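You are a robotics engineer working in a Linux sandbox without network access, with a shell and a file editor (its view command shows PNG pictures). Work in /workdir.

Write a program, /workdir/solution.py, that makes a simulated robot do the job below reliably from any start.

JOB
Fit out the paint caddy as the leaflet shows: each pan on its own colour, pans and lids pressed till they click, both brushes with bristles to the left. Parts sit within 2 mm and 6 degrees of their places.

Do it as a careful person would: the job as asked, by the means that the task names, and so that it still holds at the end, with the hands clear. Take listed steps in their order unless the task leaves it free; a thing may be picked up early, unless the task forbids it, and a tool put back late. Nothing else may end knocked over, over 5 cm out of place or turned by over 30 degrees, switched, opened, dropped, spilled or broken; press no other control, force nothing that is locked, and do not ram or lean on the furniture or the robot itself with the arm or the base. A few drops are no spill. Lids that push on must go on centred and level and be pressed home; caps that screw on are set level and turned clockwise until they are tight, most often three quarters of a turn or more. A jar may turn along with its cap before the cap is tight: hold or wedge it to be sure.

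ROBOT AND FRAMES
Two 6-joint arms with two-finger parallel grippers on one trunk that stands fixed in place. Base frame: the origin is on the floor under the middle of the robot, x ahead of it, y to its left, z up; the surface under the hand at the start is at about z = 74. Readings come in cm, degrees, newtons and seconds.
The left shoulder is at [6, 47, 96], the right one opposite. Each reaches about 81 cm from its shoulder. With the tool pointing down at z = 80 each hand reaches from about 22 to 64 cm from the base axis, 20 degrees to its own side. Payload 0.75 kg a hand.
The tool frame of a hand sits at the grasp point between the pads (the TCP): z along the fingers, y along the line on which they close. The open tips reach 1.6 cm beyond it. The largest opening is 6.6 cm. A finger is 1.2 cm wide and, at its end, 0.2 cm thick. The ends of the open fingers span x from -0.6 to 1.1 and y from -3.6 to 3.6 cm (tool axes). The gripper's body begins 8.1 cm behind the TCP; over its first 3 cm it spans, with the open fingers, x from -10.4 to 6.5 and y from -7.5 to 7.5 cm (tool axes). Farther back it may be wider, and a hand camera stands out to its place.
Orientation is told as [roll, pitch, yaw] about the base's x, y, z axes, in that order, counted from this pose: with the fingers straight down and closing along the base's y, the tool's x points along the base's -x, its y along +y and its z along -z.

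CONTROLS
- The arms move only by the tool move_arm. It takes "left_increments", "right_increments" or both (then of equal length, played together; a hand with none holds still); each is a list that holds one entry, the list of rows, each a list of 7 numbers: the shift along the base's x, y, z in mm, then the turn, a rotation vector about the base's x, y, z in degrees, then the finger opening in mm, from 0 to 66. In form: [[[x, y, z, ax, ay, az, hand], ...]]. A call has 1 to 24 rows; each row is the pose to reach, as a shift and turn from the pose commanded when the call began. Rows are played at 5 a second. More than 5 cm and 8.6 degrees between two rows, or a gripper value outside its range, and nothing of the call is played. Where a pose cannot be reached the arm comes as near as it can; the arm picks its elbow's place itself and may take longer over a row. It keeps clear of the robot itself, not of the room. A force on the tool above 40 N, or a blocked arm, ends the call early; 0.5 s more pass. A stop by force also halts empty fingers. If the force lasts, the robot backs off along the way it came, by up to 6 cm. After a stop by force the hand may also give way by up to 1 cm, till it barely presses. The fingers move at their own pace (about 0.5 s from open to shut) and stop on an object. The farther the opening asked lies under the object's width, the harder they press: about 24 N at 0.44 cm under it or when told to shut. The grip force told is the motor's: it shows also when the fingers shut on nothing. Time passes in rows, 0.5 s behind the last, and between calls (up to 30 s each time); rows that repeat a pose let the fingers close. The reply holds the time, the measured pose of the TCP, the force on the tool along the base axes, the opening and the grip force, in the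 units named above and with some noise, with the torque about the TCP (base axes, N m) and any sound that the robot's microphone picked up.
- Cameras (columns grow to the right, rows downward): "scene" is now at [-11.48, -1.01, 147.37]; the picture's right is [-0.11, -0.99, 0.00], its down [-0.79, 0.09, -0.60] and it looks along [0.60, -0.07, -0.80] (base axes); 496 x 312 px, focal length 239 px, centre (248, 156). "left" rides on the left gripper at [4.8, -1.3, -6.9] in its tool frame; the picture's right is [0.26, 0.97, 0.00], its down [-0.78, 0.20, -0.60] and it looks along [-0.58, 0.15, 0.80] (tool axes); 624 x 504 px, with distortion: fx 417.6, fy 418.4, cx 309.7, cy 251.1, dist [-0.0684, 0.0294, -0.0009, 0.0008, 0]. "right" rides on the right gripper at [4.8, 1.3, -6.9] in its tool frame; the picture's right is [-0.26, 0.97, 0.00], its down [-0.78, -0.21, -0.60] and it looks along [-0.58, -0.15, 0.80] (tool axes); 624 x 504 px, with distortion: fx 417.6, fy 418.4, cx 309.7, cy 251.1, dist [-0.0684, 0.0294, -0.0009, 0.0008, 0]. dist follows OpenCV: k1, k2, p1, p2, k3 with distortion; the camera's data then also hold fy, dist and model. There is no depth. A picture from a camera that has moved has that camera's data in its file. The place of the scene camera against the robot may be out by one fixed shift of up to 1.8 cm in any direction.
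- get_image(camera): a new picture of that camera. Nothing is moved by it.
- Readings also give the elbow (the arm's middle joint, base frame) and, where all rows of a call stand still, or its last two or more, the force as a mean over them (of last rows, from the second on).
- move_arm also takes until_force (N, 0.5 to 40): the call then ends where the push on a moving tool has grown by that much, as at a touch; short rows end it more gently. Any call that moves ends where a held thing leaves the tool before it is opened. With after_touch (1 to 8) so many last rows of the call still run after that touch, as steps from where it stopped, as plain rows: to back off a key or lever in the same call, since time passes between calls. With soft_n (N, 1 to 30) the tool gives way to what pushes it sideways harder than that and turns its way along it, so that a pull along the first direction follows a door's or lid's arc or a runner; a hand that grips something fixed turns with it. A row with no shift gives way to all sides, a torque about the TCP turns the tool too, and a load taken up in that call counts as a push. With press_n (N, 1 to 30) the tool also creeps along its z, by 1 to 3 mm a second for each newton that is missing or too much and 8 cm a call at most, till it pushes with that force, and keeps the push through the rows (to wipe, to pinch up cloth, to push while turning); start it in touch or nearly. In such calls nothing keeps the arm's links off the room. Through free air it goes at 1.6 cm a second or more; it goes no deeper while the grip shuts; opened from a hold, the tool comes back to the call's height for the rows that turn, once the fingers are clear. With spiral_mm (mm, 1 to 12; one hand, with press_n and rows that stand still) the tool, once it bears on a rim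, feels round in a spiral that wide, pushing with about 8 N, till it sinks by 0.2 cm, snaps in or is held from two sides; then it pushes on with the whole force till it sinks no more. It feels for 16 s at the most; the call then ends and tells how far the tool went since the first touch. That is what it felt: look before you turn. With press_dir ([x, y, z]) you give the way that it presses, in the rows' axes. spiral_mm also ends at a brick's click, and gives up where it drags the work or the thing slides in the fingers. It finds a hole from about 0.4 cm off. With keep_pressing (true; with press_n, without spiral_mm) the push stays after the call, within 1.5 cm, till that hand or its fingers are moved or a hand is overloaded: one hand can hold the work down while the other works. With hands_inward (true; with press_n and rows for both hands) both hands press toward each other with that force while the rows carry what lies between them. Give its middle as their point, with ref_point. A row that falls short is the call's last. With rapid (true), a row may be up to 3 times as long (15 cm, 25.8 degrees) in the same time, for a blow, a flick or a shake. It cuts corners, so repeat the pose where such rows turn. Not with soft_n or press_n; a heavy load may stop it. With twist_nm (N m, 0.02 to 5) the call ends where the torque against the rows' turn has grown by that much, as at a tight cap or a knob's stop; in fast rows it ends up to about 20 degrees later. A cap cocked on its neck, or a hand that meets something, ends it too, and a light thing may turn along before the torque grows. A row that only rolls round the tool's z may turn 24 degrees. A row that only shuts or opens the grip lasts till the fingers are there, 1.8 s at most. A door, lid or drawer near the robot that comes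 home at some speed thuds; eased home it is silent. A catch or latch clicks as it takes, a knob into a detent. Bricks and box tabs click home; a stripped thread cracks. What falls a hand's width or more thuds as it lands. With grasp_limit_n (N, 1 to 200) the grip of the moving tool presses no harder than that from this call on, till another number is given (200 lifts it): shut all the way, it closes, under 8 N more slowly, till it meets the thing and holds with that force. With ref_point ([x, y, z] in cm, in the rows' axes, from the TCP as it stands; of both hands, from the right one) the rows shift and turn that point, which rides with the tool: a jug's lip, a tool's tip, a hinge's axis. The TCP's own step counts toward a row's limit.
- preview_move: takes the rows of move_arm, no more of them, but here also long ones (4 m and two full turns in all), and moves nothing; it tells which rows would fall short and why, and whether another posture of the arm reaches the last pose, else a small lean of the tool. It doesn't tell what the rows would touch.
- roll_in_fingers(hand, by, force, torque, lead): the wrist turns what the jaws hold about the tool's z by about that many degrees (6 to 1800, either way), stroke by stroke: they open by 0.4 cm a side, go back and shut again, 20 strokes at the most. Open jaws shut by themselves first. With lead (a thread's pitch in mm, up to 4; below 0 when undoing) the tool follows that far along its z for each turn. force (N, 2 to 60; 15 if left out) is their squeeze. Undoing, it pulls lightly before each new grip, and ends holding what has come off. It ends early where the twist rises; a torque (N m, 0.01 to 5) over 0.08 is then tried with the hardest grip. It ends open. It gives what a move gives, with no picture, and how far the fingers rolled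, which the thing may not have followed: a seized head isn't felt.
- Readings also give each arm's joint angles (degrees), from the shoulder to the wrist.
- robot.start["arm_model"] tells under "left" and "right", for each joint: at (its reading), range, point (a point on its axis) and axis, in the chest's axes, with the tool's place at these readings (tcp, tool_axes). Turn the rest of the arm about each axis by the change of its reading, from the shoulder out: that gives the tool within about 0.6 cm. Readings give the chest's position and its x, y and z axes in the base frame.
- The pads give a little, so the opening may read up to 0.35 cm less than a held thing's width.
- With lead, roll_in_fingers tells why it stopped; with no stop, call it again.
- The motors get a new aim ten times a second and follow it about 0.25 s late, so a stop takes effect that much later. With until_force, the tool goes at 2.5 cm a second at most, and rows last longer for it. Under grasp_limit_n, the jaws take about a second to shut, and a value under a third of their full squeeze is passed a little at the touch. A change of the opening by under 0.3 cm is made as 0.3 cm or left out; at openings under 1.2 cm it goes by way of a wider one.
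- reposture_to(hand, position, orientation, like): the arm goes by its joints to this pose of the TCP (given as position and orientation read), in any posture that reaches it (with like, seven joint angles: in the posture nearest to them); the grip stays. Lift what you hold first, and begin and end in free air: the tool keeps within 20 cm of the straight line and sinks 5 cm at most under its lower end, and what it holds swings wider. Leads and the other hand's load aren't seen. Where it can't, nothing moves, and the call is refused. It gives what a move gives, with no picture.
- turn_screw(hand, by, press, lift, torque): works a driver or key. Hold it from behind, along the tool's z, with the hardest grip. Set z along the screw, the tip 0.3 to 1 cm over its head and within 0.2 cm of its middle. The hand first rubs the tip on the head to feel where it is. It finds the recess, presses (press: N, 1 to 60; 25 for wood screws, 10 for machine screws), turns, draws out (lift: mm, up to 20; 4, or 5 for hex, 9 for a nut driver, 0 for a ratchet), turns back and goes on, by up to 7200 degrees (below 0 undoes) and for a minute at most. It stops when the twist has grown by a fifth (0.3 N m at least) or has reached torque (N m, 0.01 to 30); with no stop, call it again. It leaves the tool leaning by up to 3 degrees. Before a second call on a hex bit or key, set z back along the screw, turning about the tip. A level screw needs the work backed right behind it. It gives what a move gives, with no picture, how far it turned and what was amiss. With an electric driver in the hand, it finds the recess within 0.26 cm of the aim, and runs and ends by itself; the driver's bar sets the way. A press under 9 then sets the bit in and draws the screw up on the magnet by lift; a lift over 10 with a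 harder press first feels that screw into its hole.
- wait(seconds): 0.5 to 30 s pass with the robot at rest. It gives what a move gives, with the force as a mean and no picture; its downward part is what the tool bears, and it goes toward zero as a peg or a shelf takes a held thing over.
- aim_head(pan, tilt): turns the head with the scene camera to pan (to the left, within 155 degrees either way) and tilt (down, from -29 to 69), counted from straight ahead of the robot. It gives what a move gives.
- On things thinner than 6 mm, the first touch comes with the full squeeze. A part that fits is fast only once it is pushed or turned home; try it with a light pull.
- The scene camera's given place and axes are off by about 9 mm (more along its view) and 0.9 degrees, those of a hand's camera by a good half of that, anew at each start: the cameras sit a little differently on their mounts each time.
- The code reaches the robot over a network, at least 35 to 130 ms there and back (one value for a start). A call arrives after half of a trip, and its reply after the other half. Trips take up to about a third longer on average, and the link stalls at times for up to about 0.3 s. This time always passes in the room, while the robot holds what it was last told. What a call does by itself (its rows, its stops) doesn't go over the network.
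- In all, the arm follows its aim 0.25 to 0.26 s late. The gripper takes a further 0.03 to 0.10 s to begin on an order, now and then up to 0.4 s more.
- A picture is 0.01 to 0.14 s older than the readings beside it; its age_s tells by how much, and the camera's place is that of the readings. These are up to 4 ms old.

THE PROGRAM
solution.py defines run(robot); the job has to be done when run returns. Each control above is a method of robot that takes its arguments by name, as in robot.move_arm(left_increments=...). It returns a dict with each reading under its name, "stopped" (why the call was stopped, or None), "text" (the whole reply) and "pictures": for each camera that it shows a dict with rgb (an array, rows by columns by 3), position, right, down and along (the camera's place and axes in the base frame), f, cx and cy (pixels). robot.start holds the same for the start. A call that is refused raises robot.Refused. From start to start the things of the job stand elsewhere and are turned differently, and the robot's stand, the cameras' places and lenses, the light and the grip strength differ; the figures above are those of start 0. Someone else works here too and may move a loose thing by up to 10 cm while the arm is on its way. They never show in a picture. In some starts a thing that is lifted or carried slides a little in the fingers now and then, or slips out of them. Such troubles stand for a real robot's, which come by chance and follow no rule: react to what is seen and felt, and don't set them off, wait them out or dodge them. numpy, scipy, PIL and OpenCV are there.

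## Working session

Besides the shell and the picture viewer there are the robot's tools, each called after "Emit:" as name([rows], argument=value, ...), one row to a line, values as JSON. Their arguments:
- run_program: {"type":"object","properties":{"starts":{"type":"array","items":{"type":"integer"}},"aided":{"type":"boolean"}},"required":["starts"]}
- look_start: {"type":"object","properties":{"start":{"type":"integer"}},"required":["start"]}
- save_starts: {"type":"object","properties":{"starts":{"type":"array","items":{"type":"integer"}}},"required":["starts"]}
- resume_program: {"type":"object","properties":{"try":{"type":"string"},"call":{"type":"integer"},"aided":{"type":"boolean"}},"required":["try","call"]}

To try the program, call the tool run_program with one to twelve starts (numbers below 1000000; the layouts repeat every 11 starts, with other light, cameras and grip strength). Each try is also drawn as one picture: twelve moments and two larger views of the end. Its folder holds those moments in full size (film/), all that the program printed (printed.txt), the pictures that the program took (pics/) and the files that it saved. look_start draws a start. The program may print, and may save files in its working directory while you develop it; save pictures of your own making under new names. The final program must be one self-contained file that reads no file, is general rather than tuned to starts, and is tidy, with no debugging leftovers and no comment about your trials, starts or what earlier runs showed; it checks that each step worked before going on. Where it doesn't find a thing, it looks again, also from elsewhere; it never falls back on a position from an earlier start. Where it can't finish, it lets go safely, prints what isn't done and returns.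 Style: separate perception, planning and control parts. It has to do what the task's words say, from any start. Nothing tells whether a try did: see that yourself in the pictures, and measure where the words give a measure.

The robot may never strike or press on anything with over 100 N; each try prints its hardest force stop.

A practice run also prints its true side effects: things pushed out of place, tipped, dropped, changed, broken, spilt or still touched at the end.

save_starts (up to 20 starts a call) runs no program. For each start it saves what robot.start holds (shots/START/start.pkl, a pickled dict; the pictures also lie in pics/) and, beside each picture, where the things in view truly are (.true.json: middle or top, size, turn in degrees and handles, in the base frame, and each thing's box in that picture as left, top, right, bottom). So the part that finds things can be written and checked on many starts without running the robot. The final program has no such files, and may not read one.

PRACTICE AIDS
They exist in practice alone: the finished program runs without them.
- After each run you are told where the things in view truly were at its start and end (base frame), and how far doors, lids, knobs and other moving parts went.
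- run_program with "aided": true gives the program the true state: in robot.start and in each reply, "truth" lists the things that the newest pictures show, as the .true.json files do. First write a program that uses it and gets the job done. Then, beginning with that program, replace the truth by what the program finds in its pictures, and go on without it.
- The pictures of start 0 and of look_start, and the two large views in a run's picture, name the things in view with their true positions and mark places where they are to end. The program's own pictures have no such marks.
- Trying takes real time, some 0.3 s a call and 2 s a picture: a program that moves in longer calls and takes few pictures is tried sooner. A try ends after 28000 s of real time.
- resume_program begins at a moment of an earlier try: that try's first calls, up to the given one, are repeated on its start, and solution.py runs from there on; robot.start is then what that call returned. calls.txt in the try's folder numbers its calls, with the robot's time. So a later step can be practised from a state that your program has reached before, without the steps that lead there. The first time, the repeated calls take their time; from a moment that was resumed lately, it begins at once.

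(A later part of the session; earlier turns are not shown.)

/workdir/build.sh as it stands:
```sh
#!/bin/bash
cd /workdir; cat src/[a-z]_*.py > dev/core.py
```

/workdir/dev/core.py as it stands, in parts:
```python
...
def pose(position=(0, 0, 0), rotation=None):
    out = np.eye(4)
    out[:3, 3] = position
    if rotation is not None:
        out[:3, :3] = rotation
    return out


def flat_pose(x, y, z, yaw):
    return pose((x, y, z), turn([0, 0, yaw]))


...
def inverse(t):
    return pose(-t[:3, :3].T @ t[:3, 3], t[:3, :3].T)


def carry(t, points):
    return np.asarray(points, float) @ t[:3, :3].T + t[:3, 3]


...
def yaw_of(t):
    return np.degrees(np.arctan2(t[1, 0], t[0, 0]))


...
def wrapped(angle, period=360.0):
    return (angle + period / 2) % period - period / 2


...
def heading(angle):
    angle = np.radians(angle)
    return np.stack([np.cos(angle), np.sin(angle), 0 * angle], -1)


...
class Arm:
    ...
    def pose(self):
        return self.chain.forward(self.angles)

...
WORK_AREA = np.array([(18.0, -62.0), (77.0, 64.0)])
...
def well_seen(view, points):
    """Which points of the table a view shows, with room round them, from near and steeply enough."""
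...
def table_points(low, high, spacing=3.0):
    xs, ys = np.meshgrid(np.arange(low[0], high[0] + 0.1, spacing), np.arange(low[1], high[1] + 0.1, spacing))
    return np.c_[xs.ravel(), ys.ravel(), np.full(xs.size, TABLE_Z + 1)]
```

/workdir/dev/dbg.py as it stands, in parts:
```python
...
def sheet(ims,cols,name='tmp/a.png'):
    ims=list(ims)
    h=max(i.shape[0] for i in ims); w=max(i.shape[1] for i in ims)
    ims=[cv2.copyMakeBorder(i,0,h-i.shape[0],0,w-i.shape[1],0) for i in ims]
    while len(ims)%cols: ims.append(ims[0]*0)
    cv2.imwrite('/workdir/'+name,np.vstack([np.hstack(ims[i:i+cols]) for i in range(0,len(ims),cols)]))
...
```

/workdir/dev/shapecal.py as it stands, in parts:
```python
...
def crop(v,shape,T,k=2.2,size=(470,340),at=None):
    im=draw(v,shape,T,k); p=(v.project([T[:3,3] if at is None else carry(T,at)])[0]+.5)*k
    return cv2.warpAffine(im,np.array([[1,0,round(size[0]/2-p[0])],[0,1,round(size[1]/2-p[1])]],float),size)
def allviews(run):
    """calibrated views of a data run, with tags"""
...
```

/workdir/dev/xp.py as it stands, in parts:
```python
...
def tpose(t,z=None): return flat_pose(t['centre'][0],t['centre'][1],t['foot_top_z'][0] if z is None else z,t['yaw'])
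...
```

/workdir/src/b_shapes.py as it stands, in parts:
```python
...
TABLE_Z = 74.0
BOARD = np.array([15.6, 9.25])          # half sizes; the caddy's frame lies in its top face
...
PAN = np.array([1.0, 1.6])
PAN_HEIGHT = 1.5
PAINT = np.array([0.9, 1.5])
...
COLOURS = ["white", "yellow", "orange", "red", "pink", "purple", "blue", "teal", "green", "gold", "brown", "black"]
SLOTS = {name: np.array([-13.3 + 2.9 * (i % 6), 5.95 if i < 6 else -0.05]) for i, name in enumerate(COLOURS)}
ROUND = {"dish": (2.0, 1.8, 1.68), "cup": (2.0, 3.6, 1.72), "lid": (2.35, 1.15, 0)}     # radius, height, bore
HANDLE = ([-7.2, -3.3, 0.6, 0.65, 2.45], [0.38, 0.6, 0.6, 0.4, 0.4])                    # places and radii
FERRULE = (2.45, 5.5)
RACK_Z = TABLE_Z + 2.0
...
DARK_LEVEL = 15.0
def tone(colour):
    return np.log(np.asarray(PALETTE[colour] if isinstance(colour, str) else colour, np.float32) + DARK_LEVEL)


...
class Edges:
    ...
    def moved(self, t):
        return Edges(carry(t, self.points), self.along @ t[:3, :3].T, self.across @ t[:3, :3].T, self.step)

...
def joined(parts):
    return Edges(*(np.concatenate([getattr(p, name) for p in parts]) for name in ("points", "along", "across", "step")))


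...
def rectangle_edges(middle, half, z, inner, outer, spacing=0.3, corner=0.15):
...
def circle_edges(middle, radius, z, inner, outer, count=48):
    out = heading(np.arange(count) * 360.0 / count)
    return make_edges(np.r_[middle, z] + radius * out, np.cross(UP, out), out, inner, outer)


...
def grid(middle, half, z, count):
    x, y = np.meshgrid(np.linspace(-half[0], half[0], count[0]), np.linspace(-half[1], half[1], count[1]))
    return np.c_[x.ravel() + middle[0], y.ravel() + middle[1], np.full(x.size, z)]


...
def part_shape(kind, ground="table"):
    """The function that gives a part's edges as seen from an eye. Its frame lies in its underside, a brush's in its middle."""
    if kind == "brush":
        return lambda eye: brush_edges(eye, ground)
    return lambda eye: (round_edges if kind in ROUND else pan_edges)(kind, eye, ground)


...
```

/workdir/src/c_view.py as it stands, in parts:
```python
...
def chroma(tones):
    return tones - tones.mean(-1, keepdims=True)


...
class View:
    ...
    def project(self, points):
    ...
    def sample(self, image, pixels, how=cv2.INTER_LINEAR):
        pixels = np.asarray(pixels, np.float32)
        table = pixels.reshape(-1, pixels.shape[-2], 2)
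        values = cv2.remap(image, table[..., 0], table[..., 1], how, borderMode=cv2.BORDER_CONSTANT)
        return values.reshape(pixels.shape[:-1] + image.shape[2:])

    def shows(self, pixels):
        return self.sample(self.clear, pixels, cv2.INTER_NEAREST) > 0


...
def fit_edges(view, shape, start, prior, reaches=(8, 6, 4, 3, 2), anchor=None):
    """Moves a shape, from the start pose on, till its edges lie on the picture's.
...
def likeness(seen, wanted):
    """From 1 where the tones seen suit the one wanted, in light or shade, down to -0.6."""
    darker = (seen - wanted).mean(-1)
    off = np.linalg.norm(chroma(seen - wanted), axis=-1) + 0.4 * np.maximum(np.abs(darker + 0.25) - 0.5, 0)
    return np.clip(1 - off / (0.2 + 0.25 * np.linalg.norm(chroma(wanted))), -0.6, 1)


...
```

View /workdir/tmp/a.png

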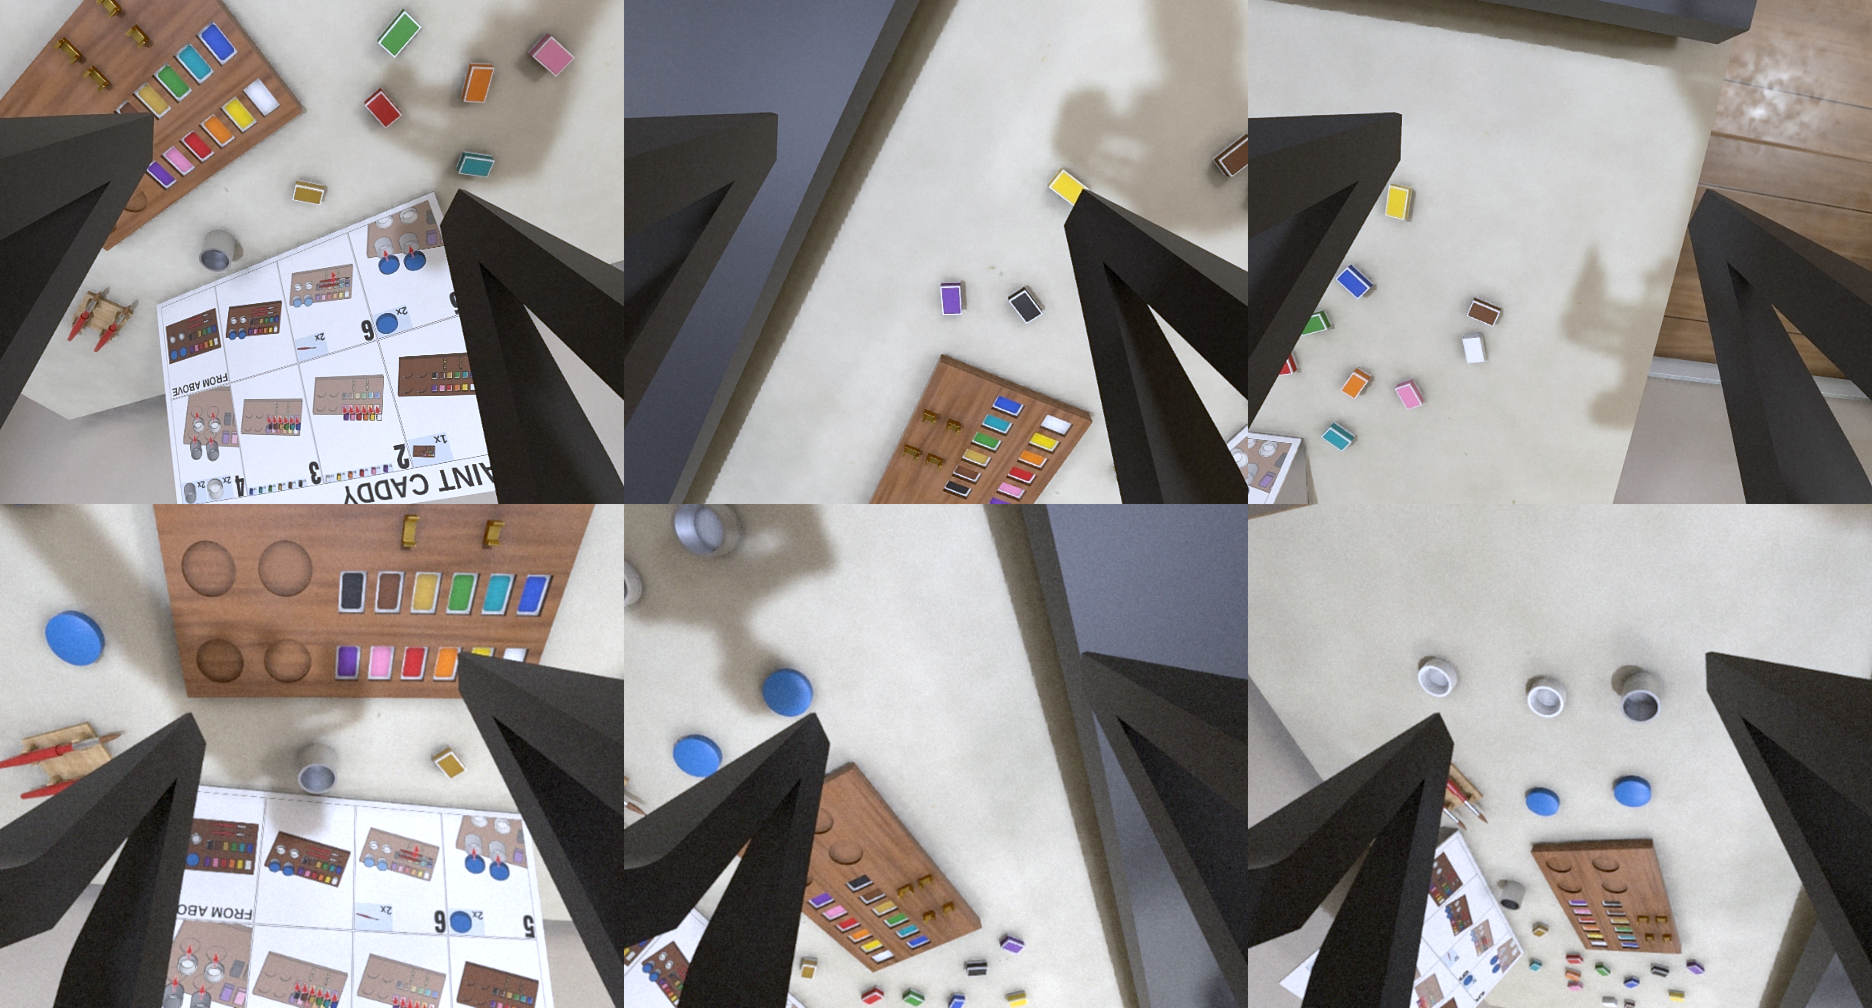

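```bash
cd /workdir && python - <<'E'
import re
s=open('src/b_shapes.py').read()
s=s.replace('ROUND = {"dish": (2.0, 1.8, 1.68), "cup": (2.0, 3.6, 1.72), "lid": (2.35, 1.15, 0)} ','ROUND = {"dish": (2.0, 1.8, 1.71), "cup": (2.0, 3.6, 1.7), "lid": (2.33, 1.12, 0)} ')
s=s.replace('[0.38, 0.6, 0.6, 0.4, 0.4])    ','[0.36, 0.55, 0.55, 0.39, 0.39])')
open('src/b_shapes.py','w').write(s)
E
cat > src/e_parts.py <<'E'
# ======================================================================================
# Perception: the loose parts
# ======================================================================================

CELL = 0.125
PLAN_Z = TABLE_Z + PAN_HEIGHT
ON_TABLE = [1.0, 1.0, 0.02, 0.02, 0.02, 20]
SIGHT_RANGE = 60.0


@dataclass(eq=False)
class Part:
    """A loose part: a pan's colour or another kind, its pose, how well it fitted and from how far it was seen."""
    kind: str
    pose: np.ndarray
    share: float = 1.0
    distance: float = 0.0

    @property
    def place(self):
        return self.pose[:3, 3]


class Plan:
    """A part of a picture, redrawn as if seen from straight above, with the strength of its edges in 18 directions."""
    PAD = 28

    def __init__(self, view, low, high):
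        self.view, self.low = view, np.asarray(low, float) - self.PAD * CELL
        count = ((np.asarray(high) - low) / CELL).astype(int) + 2 * self.PAD + 1
        points = self.points(np.stack(np.meshgrid(*map(np.arange, count), indexing="ij"), -1))
        pixels = view.project(points)
        nearest = np.linalg.norm(points - view.eye, axis=2).min()
        blurred = cv2.GaussianBlur(view.rgb, (0, 0), max(0.6, 0.45 * CELL * view.focal[0] / nearest))
        self.tones = np.log(view.sample(blurred, pixels) + DARK_LEVEL)
        self.clear = cv2.erode(view.shows(pixels).astype(np.uint8), np.ones((3, 3))) > 0
        dx, dy = (cv2.Sobel(self.tones, -1, *order) / 4 for order in ((0, 1), (1, 0)))
        xx, xy, yy = ((a * b).sum(2) for a, b in ((dx, dx), (dx, dy), (dy, dy)))
        sizes = [np.sqrt(np.abs(c * c * xx + 2 * c * s * xy + s * s * yy))
                 for c, s, _ in heading(np.arange(18) * 10.0).astype(np.float32)]
        rises = [np.maximum(sizes[k] - 1.5 * sizes[k - 9], 0) * self.clear for k in range(18)]
        self.edges = [rise / (rise + 0.04) for rise in rises]

    def points(self, cells):
        cells = np.asarray(cells, float)
        return np.concatenate([self.low + CELL * cells, np.full(cells.shape[:-1] + (1,), PLAN_Z)], -1)

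    def at_height(self, cells, z):
        eye = self.view.eye
        return eye + (self.points(cells) - eye) * (eye[2] - z) / (eye[2] - PLAN_Z)

    def match(self, outline, z):
        """For each cell, how well the edges of a level outline at height z show with its middle there."""
        scale = (self.view.eye[2] - PLAN_Z) / (self.view.eye[2] - z)
        cells = np.clip((outline.points[:, :2] * scale / CELL).round().astype(int), -self.PAD, self.PAD) + self.PAD
        ways = (np.degrees(np.arctan2(outline.across[:, 1], outline.across[:, 0])) / 10).round().astype(int) % 18
        rows, columns = np.array(self.clear.shape) - 2 * self.PAD
        score = np.zeros((rows, columns), np.float32)
        for (i, j), way in zip(cells, ways):
            score += self.edges[way][i:i + rows, j:j + columns]
        return np.pad(score / len(cells), self.PAD)


def peaks_of(score, least, apart):
    size = 2 * int(apart / CELL) + 1
    cells = np.argwhere((score >= cv2.dilate(score, np.ones((size, size)))) & (score > least))
    return cells[np.argsort(-score[tuple(cells.T)])]


def tone_at(view, points):
    """The middling tone at those of the points that show, or None if few do."""
    pixels = view.project(points)
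    pixels = pixels[view.shows(pixels)]
    if len(pixels) < 0.5 * len(points):
        return None
    return np.median(np.log(view.sample(view.smooth, pixels) + DARK_LEVEL), axis=0)


def nearest_colour(seen, names):
    return max(names, key=lambda name: -np.linalg.norm(chroma(seen - tone(name)))
               - 0.3 * max(abs((seen - tone(name)).mean() + 0.1) - 0.3, 0))


def table_share(view, points):
    """The share of the points, among those that show, that look like the table top in light or shade."""
    pixels = view.project(points)
    pixels = pixels[view.shows(pixels)]
    if len(pixels) < 5:
        return 0.0
    red, green, blue = np.log(view.sample(view.smooth, pixels) + DARK_LEVEL).T - tone("table")[:, None]
    warmth = red - blue
    return np.mean((warmth > -0.04) & (warmth < 0.1 - 0.5 * np.minimum(green, -0.1))
                   & (np.abs(green - 0.6 * red - 0.4 * blue) < 0.06))


def pan_guesses(plan):
    top = rectangle_edges((0, 0), (PAN + PAINT) / 2, 0, "rim", None, 0.3, 0.25)
    scores = np.array([plan.match(top.moved(flat_pose(0, 0, 0, yaw)), PLAN_Z) for yaw in range(0, 180, 10)])
    for cell in peaks_of(scores.max(0), 0.42, 1.0):
        guess = flat_pose(*plan.points(cell)[:2], TABLE_Z, 10 * scores[:, cell[0], cell[1]].argmax())
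        seen = tone_at(plan.view, carry(guess, grid((0, 0), PAINT * 0.7, PAN_HEIGHT, (4, 6))))
        if seen is not None:
            yield nearest_colour(seen, COLOURS), guess


def round_guesses(plan):
    for kind, (radius, height, bore) in ROUND.items():
        rim = joined([circle_edges((0, 0), r, 0, kind, None, 36) for r in (radius, bore) if r])
        for cell in peaks_of(plan.match(rim, TABLE_Z + height), 0.27, 0.8):
            guess = flat_pose(*plan.at_height(cell, TABLE_Z + height)[:2], TABLE_Z, 0)
            seen = tone_at(plan.view, carry(guess, grid((0, 0), (1.1, 1.1), height, (5, 5))))
            if seen is not None and (likeness(seen, tone("lid")) > 0.1 if kind == "lid" else np.linalg.norm(chroma(seen)) < 0.25):
                yield kind, guess


def brush_guesses(plan):
    red = ((likeness(plan.tones, tone("brush")) > 0.1) & plan.clear).astype(np.uint8)
    count, labels, boxes, _ = cv2.connectedComponentsWithStats(cv2.morphologyEx(red, cv2.MORPH_CLOSE, np.ones((3, 3))))
    for label in np.flatnonzero(boxes[1:, 4] * CELL ** 2 > 4) + 1:
        points = plan.at_height(np.argwhere(labels == label), RACK_Z)
        middle = points.mean(0)
        axis, side, _ = np.linalg.svd(points - middle, full_matrices=False)[2]
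        if np.ptp(points @ axis) < 5.5 or np.std(points @ side) > 0.6:
            continue
        for way in (axis, -axis):
            place = middle + way * (((points - middle) @ way).max() - FERRULE[0])
            guess = flat_pose(*place, np.degrees(np.arctan2(way[1], way[0])))
            steel, hair = (tone_at(plan.view, carry(guess, grid((x, 0), (0.4, 0.1), 0.2, (5, 2)))) for x in (4.4, 6.2))
            if steel is not None and hair is not None and likeness(hair, tone("bristle")) > 0.2 > likeness(steel, tone("bristle")):
                yield "brush", guess


def find_parts(view, caddy, around=None, within=SIGHT_RANGE):
    """The parts that the view shows standing on the table or lying on the rack, near the point given or anywhere."""
    points = table_points(*WORK_AREA, 1.5)
    points = points[in_sight(view, points) & (np.linalg.norm((points - (view.eye if around is None else around))[:, :2], axis=1) < within)]
    if not len(points):
        return []
    plan = Plan(view, points[:, :2].min(0) - 1, points[:, :2].max(0) + 1)
    parts = []
    for kind, guess in (*pan_guesses(plan), *round_guesses(plan), *brush_guesses(plan)):
        place = guess[:3, 3]
        ring = place + np.concatenate([heading(np.arange(24) * 15.0) * r for r in ((8, 9) if kind == "brush" else (3.2, 4.2))])
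        if (np.abs(carry(inverse(caddy), place)[:2]) < BOARD).all() or not in_sight(view, place[None])[0] or table_share(view, ring) < 0.3:
            continue
        distance = np.linalg.norm(view.eye - place)
        reach = int(np.clip(120 / distance, 3, 8))
        fit = fit_edges(view, part_shape(kind), guess, ON_TABLE, (reach, (reach + 2) // 2, 2))
        if fit.share > 0.5:
            parts.append(Part(kind, fit.pose, fit.share, distance))
    parts.sort(key=lambda part: -part.share)
    return [part for k, part in enumerate(parts) if all(np.linalg.norm(part.place - other.place) > 2 for other in parts[:k])]


def in_sight(view, points):
    """Which points lie in the picture, near and steeply enough to tell what stands there."""
    sight = view.eye - points
    distance = np.linalg.norm(sight, axis=1)
    return (distance < SIGHT_RANGE) & (sight[:, 2] > 0.55 * distance) & view.shows(view.project(points))


E
./build.sh; cat > dev/det.py <<'E'
import sys,time; sys.path.insert(0,'/workdir/dev')
from shapecal import *
def kind_of(t):
    n=t['name']
    return 'lid' if 'lid' in n else 'cup' if 'cup' in n else 'dish' if 'dish' in n else 'brush' if 'brush' in n else n.split()[0] if 'pan' in n else None
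def check(v,C,known,tol=1.5):
    t0=time.time(); ps=find_parts(v,C); dt=time.time()-t0; out=[]; used=set()
    for t in known:
        k=kind_of(t)
        if k is None: continue
        c=np.array(t['centre']); m=[p for p in ps if np.linalg.norm((p.place-c)[:2])<tol]
        vis=well_seen(v,c[None])[0]
        if m:
            p=m[0]; used.add(id(p)); out.append(('ok' if p.kind==k else 'WRONG',k,p,c,t))
        elif vis: out.append(('MISS',k,None,c,t))
    out+=[('FALSE',None,p,p.place,None) for p in ps if id(p) not in used]
    return out,dt
if __name__=='__main__':
    bad=[]; sh={}
    for run in sys.argv[1:]:
        vs,C,known=allviews(run)
        for v in vs:
            out,dt=check(v,C,known)
            for r,k,p,c,t in out:
                if r=='ok': sh.setdefault(k,[]).append(p.share)
                else:
                    print(run,v.index,v.tag,r,k,p and (p.kind,round(p.share,2)),c,round(np.linalg.norm(v.eye-c)),'dt',round(dt,1))
                    bad.append(crop(v,part_shape(p.kind if p else k),p.pose if p else tpose(t,76 if k=='brush' else None),3,(300,240)))
    for k,s in sh.items(): print(k,len(s),np.sort(s)[:6],np.median(s).round(2))
    if bad: sheet(bad[:30],6)
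E
python dev/det.py 017_start12 017_start14
```

```text
017_start12 20 survey FALSE None ('white', np.float64(0.56)) [72.08 10.93 74.  ] 52 dt 0.6
017_start12 22 survey FALSE None ('white', np.float64(0.58)) [75.2  15.74 74.  ] 53 dt 0.6
017_start12 22 survey FALSE None ('white', np.float64(0.52)) [72.2  10.41 74.  ] 52 dt 0.6
017_start12 24 survey MISS yellow None [36.9 32.4 74.8] 43 dt 0.4
017_start12 24 survey WRONG brown ('cup', np.float64(0.54)) [47.9 42.4 74.8] 42 dt 0.4
017_start12 28 survey MISS yellow None [36.9 32.4 74.8] 45 dt 0.4
017_start12 45 calib FALSE None ('cup', np.float64(0.51)) [60.53 -5.46 74.  ] 38 dt 0.4
017_start12 53 survey FALSE None ('lid', np.float64(0.98)) [ 54.85 -28.17  74.  ] 48 dt 0.8
017_start12 55 survey FALSE None ('lid', np.float64(0.92)) [ 55.09 -28.13  74.  ] 43 dt 0.8
017_start12 55 survey FALSE None ('white', np.float64(0.53)) [77.52 -9.59 74.  ] 52 dt 0.8
017_start12 57 survey WRONG brush ('brown', np.float64(0.55)) [ 66.8 -31.8  76. ] 40 dt 0.6
017_start12 57 survey MISS brush None [ 70.9 -30.   76. ] 43 dt 0.6
017_start12 57 survey FALSE None ('lid', np.float64(0.83)) [ 55.07 -28.03  74.  ] 39 dt 0.6
017_start12 57 survey FALSE None ('white', np.float64(0.59)) [ 70.2  -23.39  74.  ] 46 dt 0.6
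017_start12 59 survey FALSE None ('lid', np.float64(0.87)) [ 54.81 -28.19  74.  ] 50 dt 0.5
017_start12 63 survey FALSE None ('lid', np.float64(0.9)) [ 55.16 -28.    74.  ] 58 dt 0.2
017_start12 67 close cup FALSE None ('cup', np.float64(0.51)) [ 47.76 -43.79  74.  ] 23 dt 0.2
017_start12 69 close cup MISS cup None [ 40.8 -45.3  75.8] 15 dt 0.2
017_start12 75 close lid FALSE None ('lid', np.float64(1.0)) [ 55.01 -28.27  74.  ] 27 dt 0.2
017_start12 77 close lid FALSE None ('lid', np.float64(1.0)) [ 55.09 -28.2   74.  ] 24 dt 0.2
017_start12 79 close brush MISS brush None [ 70.9 -30.   76. ] 24 dt 0.3
017_start12 81 close brush MISS brush None [ 66.8 -31.8  76. ] 19 dt 0.3
017_start12 81 close brush MISS brush None [ 70.9 -30.   76. ] 21 dt 0.3
017_start14 6 calib FALSE None ('lid', np.float64(0.96)) [ 26.76 -11.67  74.  ] 55 dt 0.3
017_start14 6 calib FALSE None ('lid', np.float64(0.95)) [ 54.05 -10.3   74.  ] 52 dt 0.3
017_start14 6 calib FALSE None ('cup', np.float64(0.5)) [20.77 15.99 74.  ] 42 dt 0.3
017_start14 16 calib WRONG red ('pink', np.float64(0.93)) [47.4 34.2 74.8] 36 dt 0.3
017_start14 20 survey FALSE None ('brown', np.float64(0.72)) [43.81 41.49 74.  ] 50 dt 0.8
017_start14 20 survey FALSE None ('black', np.float64(0.7)) [55.09 46.43 74.  ] 55 dt 0.8
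017_start14 22 survey FALSE None ('lid', np.float64(0.98)) [ 54.14 -10.26  74.  ] 47 dt 0.5
017_start14 24 survey FALSE None ('lid', np.float64(1.0)) [ 54.17 -10.54  74.  ] 52 dt 0.4
017_start14 26 survey FALSE None ('brown', np.float64(0.83)) [43.92 41.57 74.  ] 43 dt 0.7
017_start14 26 survey FALSE None ('white', np.float64(0.54)) [71.49 26.59 74.  ] 54 dt 0.7
017_start14 28 survey MISS yellow None [37.  41.2 74.8] 41 dt 0.5
017_start14 28 survey MISS red None [47.4 34.2 74.8] 42 dt 0.5
017_start14 28 survey MISS teal None [55.7 41.2 74.8] 43 dt 0.5
017_start14 28 survey MISS green None [40.8 36.  74.8] 41 dt 0.5
017_start14 28 survey FALSE None ('pink', np.float64(0.69)) [43.82 41.7  74.  ] 42 dt 0.5
017_start14 30 survey MISS purple None [32.3 30.6 74.8] 40 dt 0.8
017_start14 30 survey FALSE None ('brown', np.float64(0.89)) [43.97 41.49 74.  ] 44 dt 0.8
017_start14 32 survey MISS yellow None [37.  41.2 74.8] 44 dt 0.4
017_start14 32 survey FALSE None ('brown', np.float64(0.68)) [43.67 41.83 74.  ] 47 dt 0.4
017_start14 32 survey FALSE None ('black', np.float64(0.66)) [55.05 46.67 74.  ] 52 dt 0.4
017_start14 41 calib FALSE None ('lid', np.float64(0.83)) [ 26.73 -11.88  74.  ] 26 dt 0.1
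017_start14 53 survey FALSE None ('lid', np.float64(1.0)) [ 54.06 -10.45  74.  ] 38 dt 0.5
017_start14 53 survey FALSE None ('white', np.float64(0.67)) [70.97 -4.23 74.  ] 48 dt 0.5
017_start14 53 survey FALSE None ('white', np.float64(0.62)) [ 72.81 -10.76  74.  ] 50 dt 0.5
017_start14 55 survey FALSE None ('lid', np.float64(0.9)) [ 54.1  -10.46  74.  ] 44 dt 0.6
017_start14 55 survey FALSE None ('lid', np.float64(0.76)) [ 26.75 -11.85  74.  ] 43 dt 0.6
017_start14 57 survey FALSE None ('lid', np.float64(0.9)) [ 54.25 -10.37  74.  ] 55 dt 0.6
017_start14 57 survey FALSE None ('brown', np.float64(0.56)) [ 36.66 -53.14  74.  ] 43 dt 0.6
017_start14 59 survey FALSE None ('white', np.float64(0.56)) [ 55.58 -53.62  74.  ] 49 dt 0.5
017_start14 61 survey WRONG dish ('cup', np.float64(0.71)) [ 58.8 -32.5  74.9] 59 dt 0.7
017_start14 63 survey FALSE None ('lid', np.float64(0.88)) [ 26.89 -11.77  74.  ] 48 dt 0.7
017_start14 69 close cup FALSE None ('white', np.float64(0.58)) [ 33.77 -28.16  74.  ] 16 dt 0.2
017_start14 73 close dish FALSE None ('lid', np.float64(0.76)) [ 26.89 -11.78  74.  ] 25 dt 0.1
orange 10 [0.7  0.7  0.71 0.71 0.75 0.75] 0.75
red 15 [0.62 0.62 0.68 0.8  0.81 0.82] 0.92
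blue 13 [0.65 0.68 0.7  0.71 0.75 0.79] 0.86
green 13 [0.55 0.62 0.68 0.7  0.8  0.81] 0.85
black 6 [0.68 0.75 0.95 1.   1.   1.  ] 0.98
gold 16 [0.62 0.62 0.64 0.7  0.73 0.75] 0.89
teal 8 [0.57 0.68 0.74 0.82 0.86 0.89] 0.84
cup 21 [0.54 0.6  0.61 0.61 0.61 0.62] 0.7
pink 7 [0.52 0.61 0.67 0.75 0.78 0.86] 0.75
white 6 [0.65 0.67 0.71 0.79 0.79 0.91] 0.75
purple 7 [0.69 0.7  0.71 0.79 0.79 0.98] 0.79
brown 2 [0.91 1.  ] 0.95
brush 12 [0.57 0.67 0.69 0.72 0.78 0.79] 0.79
lid 5 [0.78 0.88 0.94 0.97 1.  ] 0.94
dish 18 [0.7  0.72 0.78 0.79 0.8  0.84] 0.86
yellow 2 [0.54 0.59] 0.56
```

```bash
cd /workdir && cat > dev/layouts.py <<'E'
import json,glob,pickle,numpy as np
def load():
    L={}
    for s in range(31):
        for f in glob.glob(f'/workdir/shots/{s}/**/*.true.json',recursive=True):
            d=json.load(open(f)); ts=d if isinstance(d,list) else d.get('things',d.get('truth'))
            for t in ts: L.setdefault(s%11,{})[(t['name'],round(t['centre'][0]),round(t['centre'][1]))]=t
    return {k:list(v.values()) for k,v in L.items()}
if __name__=='__main__':
    L=load()
    for k in sorted(L): print(k,len(L[k]),sorted({t['name'] for t in L[k] if 'pan' not in t['name']}))
E
ls shots/0 shots/0/pics; python dev/layouts.py
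```

```text
shots/0:
pics
start.pkl

shots/0/pics:
000_left.json
000_left.png
000_left.true.json
000_right.json
000_right.png
000_right.true.json
000_scene.json
000_scene.png
000_scene.true.json
0 16 ['china mixing dish', 'paint caddy', 'pocket brush', 'steel water cup']
1 17 ['china mixing dish', 'paint caddy', 'pocket brush', 'steel water cup']
2 16 ['china mixing dish', 'paint caddy', 'pocket brush', 'steel water cup']
3 16 ['china mixing dish', 'paint caddy', 'pocket brush', 'steel water cup']
4 16 ['china mixing dish', 'paint caddy', 'pocket brush', 'steel water cup']
5 17 ['china mixing dish', 'paint caddy', 'pocket brush', 'steel water cup']
6 17 ['china mixing dish', 'paint caddy', 'pocket brush', 'steel water cup']
7 16 ['china mixing dish', 'paint caddy', 'pocket brush', 'steel water cup']
8 17 ['china mixing dish', 'paint caddy', 'pocket brush', 'steel water cup']
9 16 ['china mixing dish', 'paint caddy', 'pocket brush', 'steel water cup']
10 16 ['china mixing dish', 'paint caddy', 'pocket brush', 'steel water cup']
```

View /workdir/tmp/a.png

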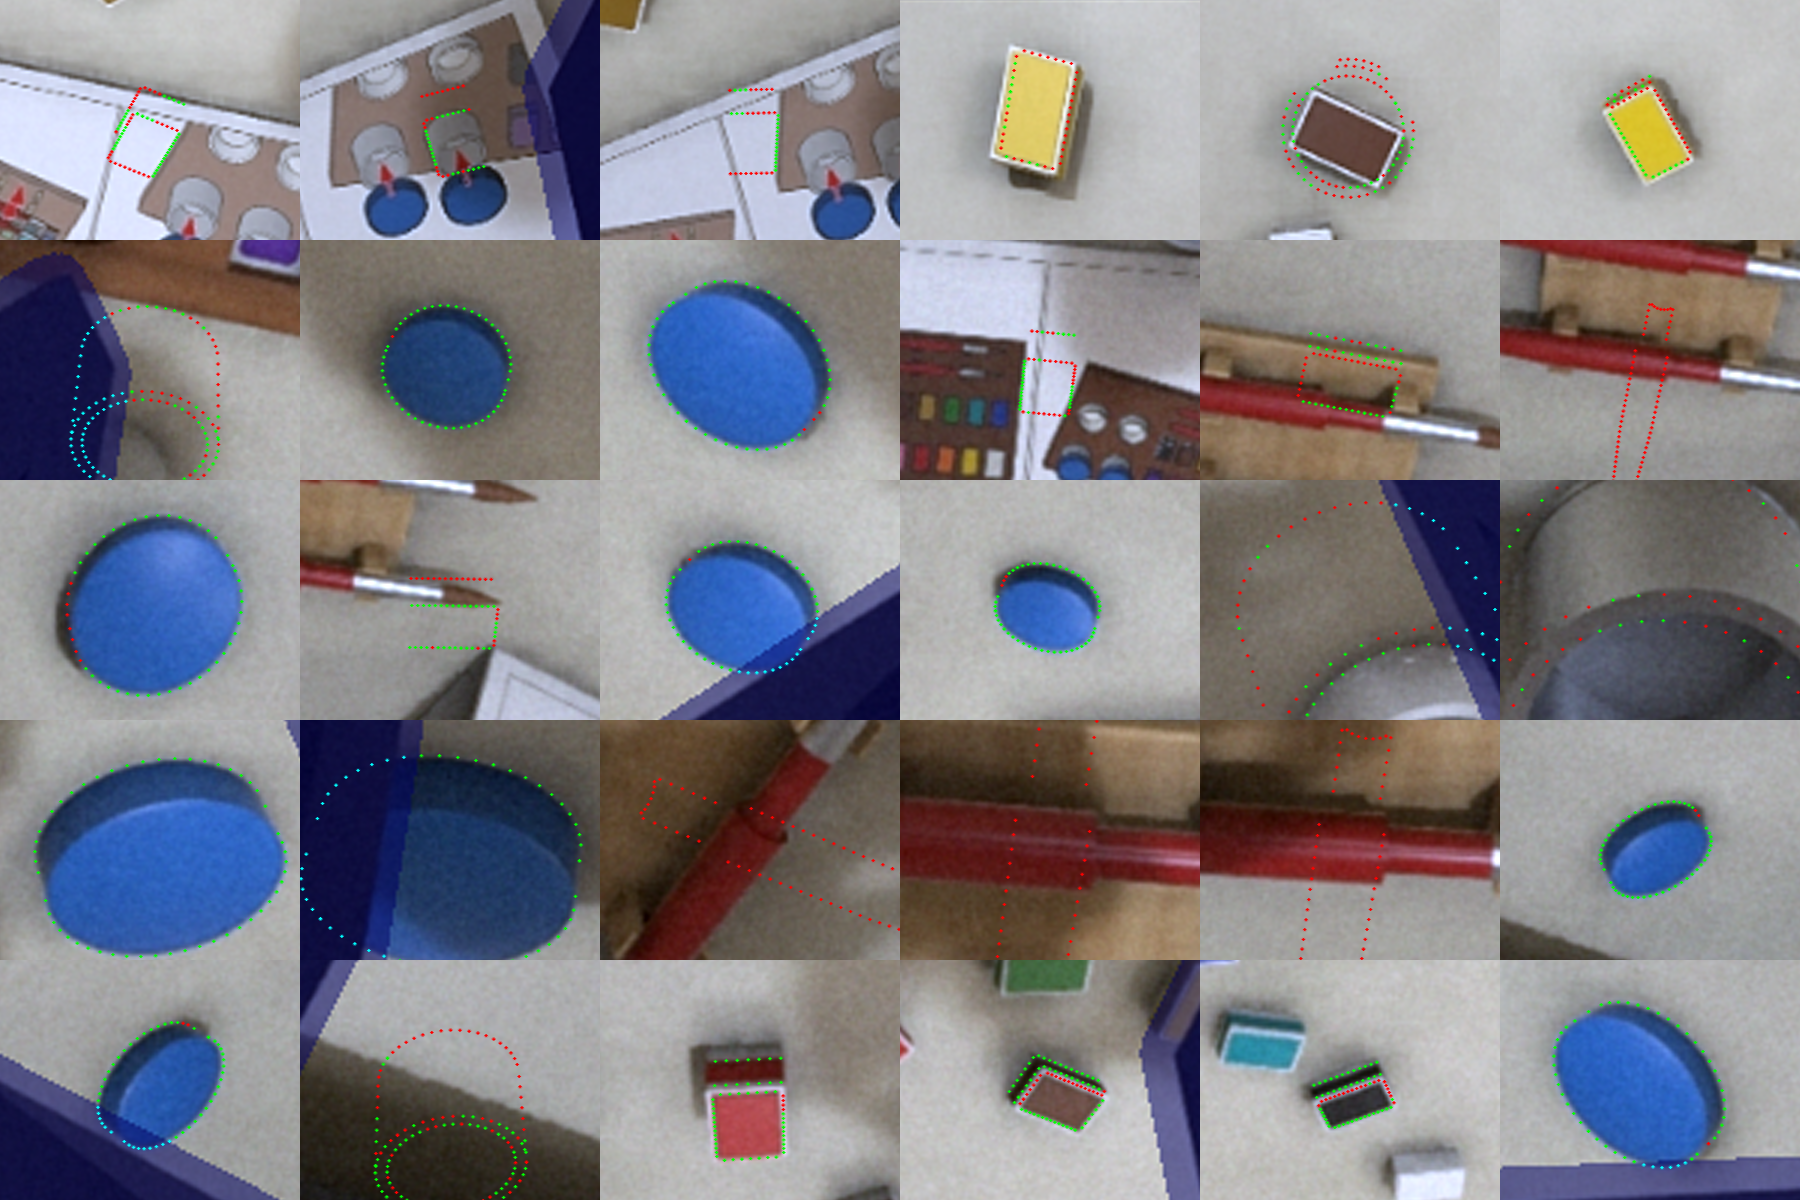

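```bash
cd /workdir && cat > tmp/t.py <<'E'
import sys; sys.path.insert(0,'dev')
from shapecal import *
import layouts
L=layouts.load()
for k in sorted(L):
    for t in L[k]:
        if 'brush' in t['name']:
            c=np.array(t['centre']); o=[]
            for y in (47,-47):
                d=c[:2]-(6,y); o+=[round(np.linalg.norm(d),1),round(wrapped(t['yaw']-90-np.degrees(np.arctan2(d[1],d[0]))))]
            print(k,c,t['yaw'],'L',o[:2],'R',o[2:])
for run in('017_start12','017_start14'):
    vs,C,known=allviews(run)
    print([(t['centre'],t['yaw']) for t in known if 'brush' in t['name']])
    for v in vs[-4:]: print([(p.place,round(yaw_of(p.pose))) for p in find_parts(v,C) if p.kind=='brush'])
E
python tmp/t.py; grep -h "brush\|rack\|leaflet" runs/017_start12/printed.txt | head; cat shots/0/pics/000_scene.true.json | head -c 600
```

```text
0 [ 70.1 -23.8  76. ] -178.0 L [np.float64(95.5), 140] R [np.float64(68.2), 72]
0 [ 74.5 -23.5  76. ] -178.0 L [np.float64(98.3), 138] R [np.float64(72.4), 73]
1 [ 66.8 -31.8  76. ] -158.0 L [np.float64(99.5), 164] R [np.float64(62.7), 98]
1 [ 70.9 -30.   76. ] -158.0 L [np.float64(100.7), 162] R [np.float64(67.1), 97]
2 [ 63.7 -23.   76. ] -168.0 L [np.float64(90.7), 153] R [np.float64(62.5), 79]
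2 [ 68. -22.  76.] -168.0 L [np.float64(92.8), 150] R [np.float64(66.9), 80]
3 [ 67.6 -14.2  76. ] 149.0 L [np.float64(86.8), 104] R [np.float64(69.8), 31]
3 [ 71.4 -16.4  76. ] 149.0 L [np.float64(91.1), 103] R [np.float64(72.2), 34]
4 [ 67.5 -19.3  76. ] 174.0 L [np.float64(90.4), 131] R [np.float64(67.5), 60]
4 [ 71.9 -19.7  76. ] 174.0 L [np.float64(93.8), 129] R [np.float64(71.3), 61]
5 [ 66.4 -34.7  76. ] -176.0 L [np.float64(101.6), 148] R [np.float64(61.6), 82]
5 [ 70.7 -34.3  76. ] -176.0 L [np.float64(103.9), 145] R [np.float64(65.9), 83]
6 [ 72.  -26.4  76. ] 177.0 L [np.float64(98.7), 135] R [np.float64(69.1), 70]
6 [ 76.4 -26.5  76. ] 177.0 L [np.float64(101.8), 133] R [np.float64(73.3), 71]
7 [ 61.1 -37.   76. ] 176.0 L [np.float64(100.5), 143] R [np.float64(56.0), 76]
7 [ 65.5 -37.2  76. ] 176.0 L [np.float64(103.1), 141] R [np.float64(60.3), 77]
8 [ 70.1 -30.9  76. ] -178.0 L [np.float64(100.9), 143] R [np.float64(66.1), 78]
8 [ 74.5 -30.7  76. ] -178.0 L [np.float64(103.6), 141] R [np.float64(70.4), 79]
9 [ 64.4 -33.   76. ] 156.0 L [np.float64(99.0), 120] R [np.float64(60.1), 53]
9 [ 68.5 -34.7  76. ] 156.0 L [np.float64(102.9), 119] R [np.float64(63.7), 55]
10 [ 61. -35.  76.] -172.0 L [np.float64(98.7), 154] R [np.float64(56.3), 86]
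10 [ 65.3 -34.3  76. ] -172.0 L [np.float64(100.6), 152] R [np.float64(60.6), 86]
[([66.8, -31.8, 76.0], -158.0), ([70.9, -30.0, 76.0], -158.0)]
[]
[]
[(array([ 66.84, -31.92,  76.  ]), 113)]
[]
[([67.6, -14.2, 76.0], 149.0), ([71.4, -16.4, 76.0], 149.0)]
[]
[]
[(array([ 71.97, -16.8 ,  76.  ]), 60), (array([ 68.12, -14.56,  76.  ]), 60)]
[(array([ 68.13, -14.46,  76.  ]), 60), (array([ 71.97, -16.67,  76.  ]), 60)]
{"time_s": 0.0, "things": [{"name": "paint caddy", "centre": [47.9, -3.4, 75.6], "size": [31.2, 18.5, 3.2], "yaw": -95.0, "tilt": 0, "foot_top_z": [74.0, 77.1], "box": [194, 130, 280, 172]}, {"name": "steel water cup", "centre": [47.0, -39.5, 75.8], "size": [4.0, 4.0, 3.6], "yaw": -2.0, "tilt": 0, "foot_top_z": [74.0, 77.6], "box": [323, 135, 335, 148]}, {"name": "china mixing dish", "centre": [48.0, -33.5, 74.9], "size": [4.0, 4.0, 1.8], "yaw": 165.0, "tilt": 0, "foot_top_z": [74.0, 75.8], "box": [307, 137, 318, 148]}, {"name": "pocket brush", "centre": [70.2, -23.7, 76.0], "size": [1.2, 1.2,
```

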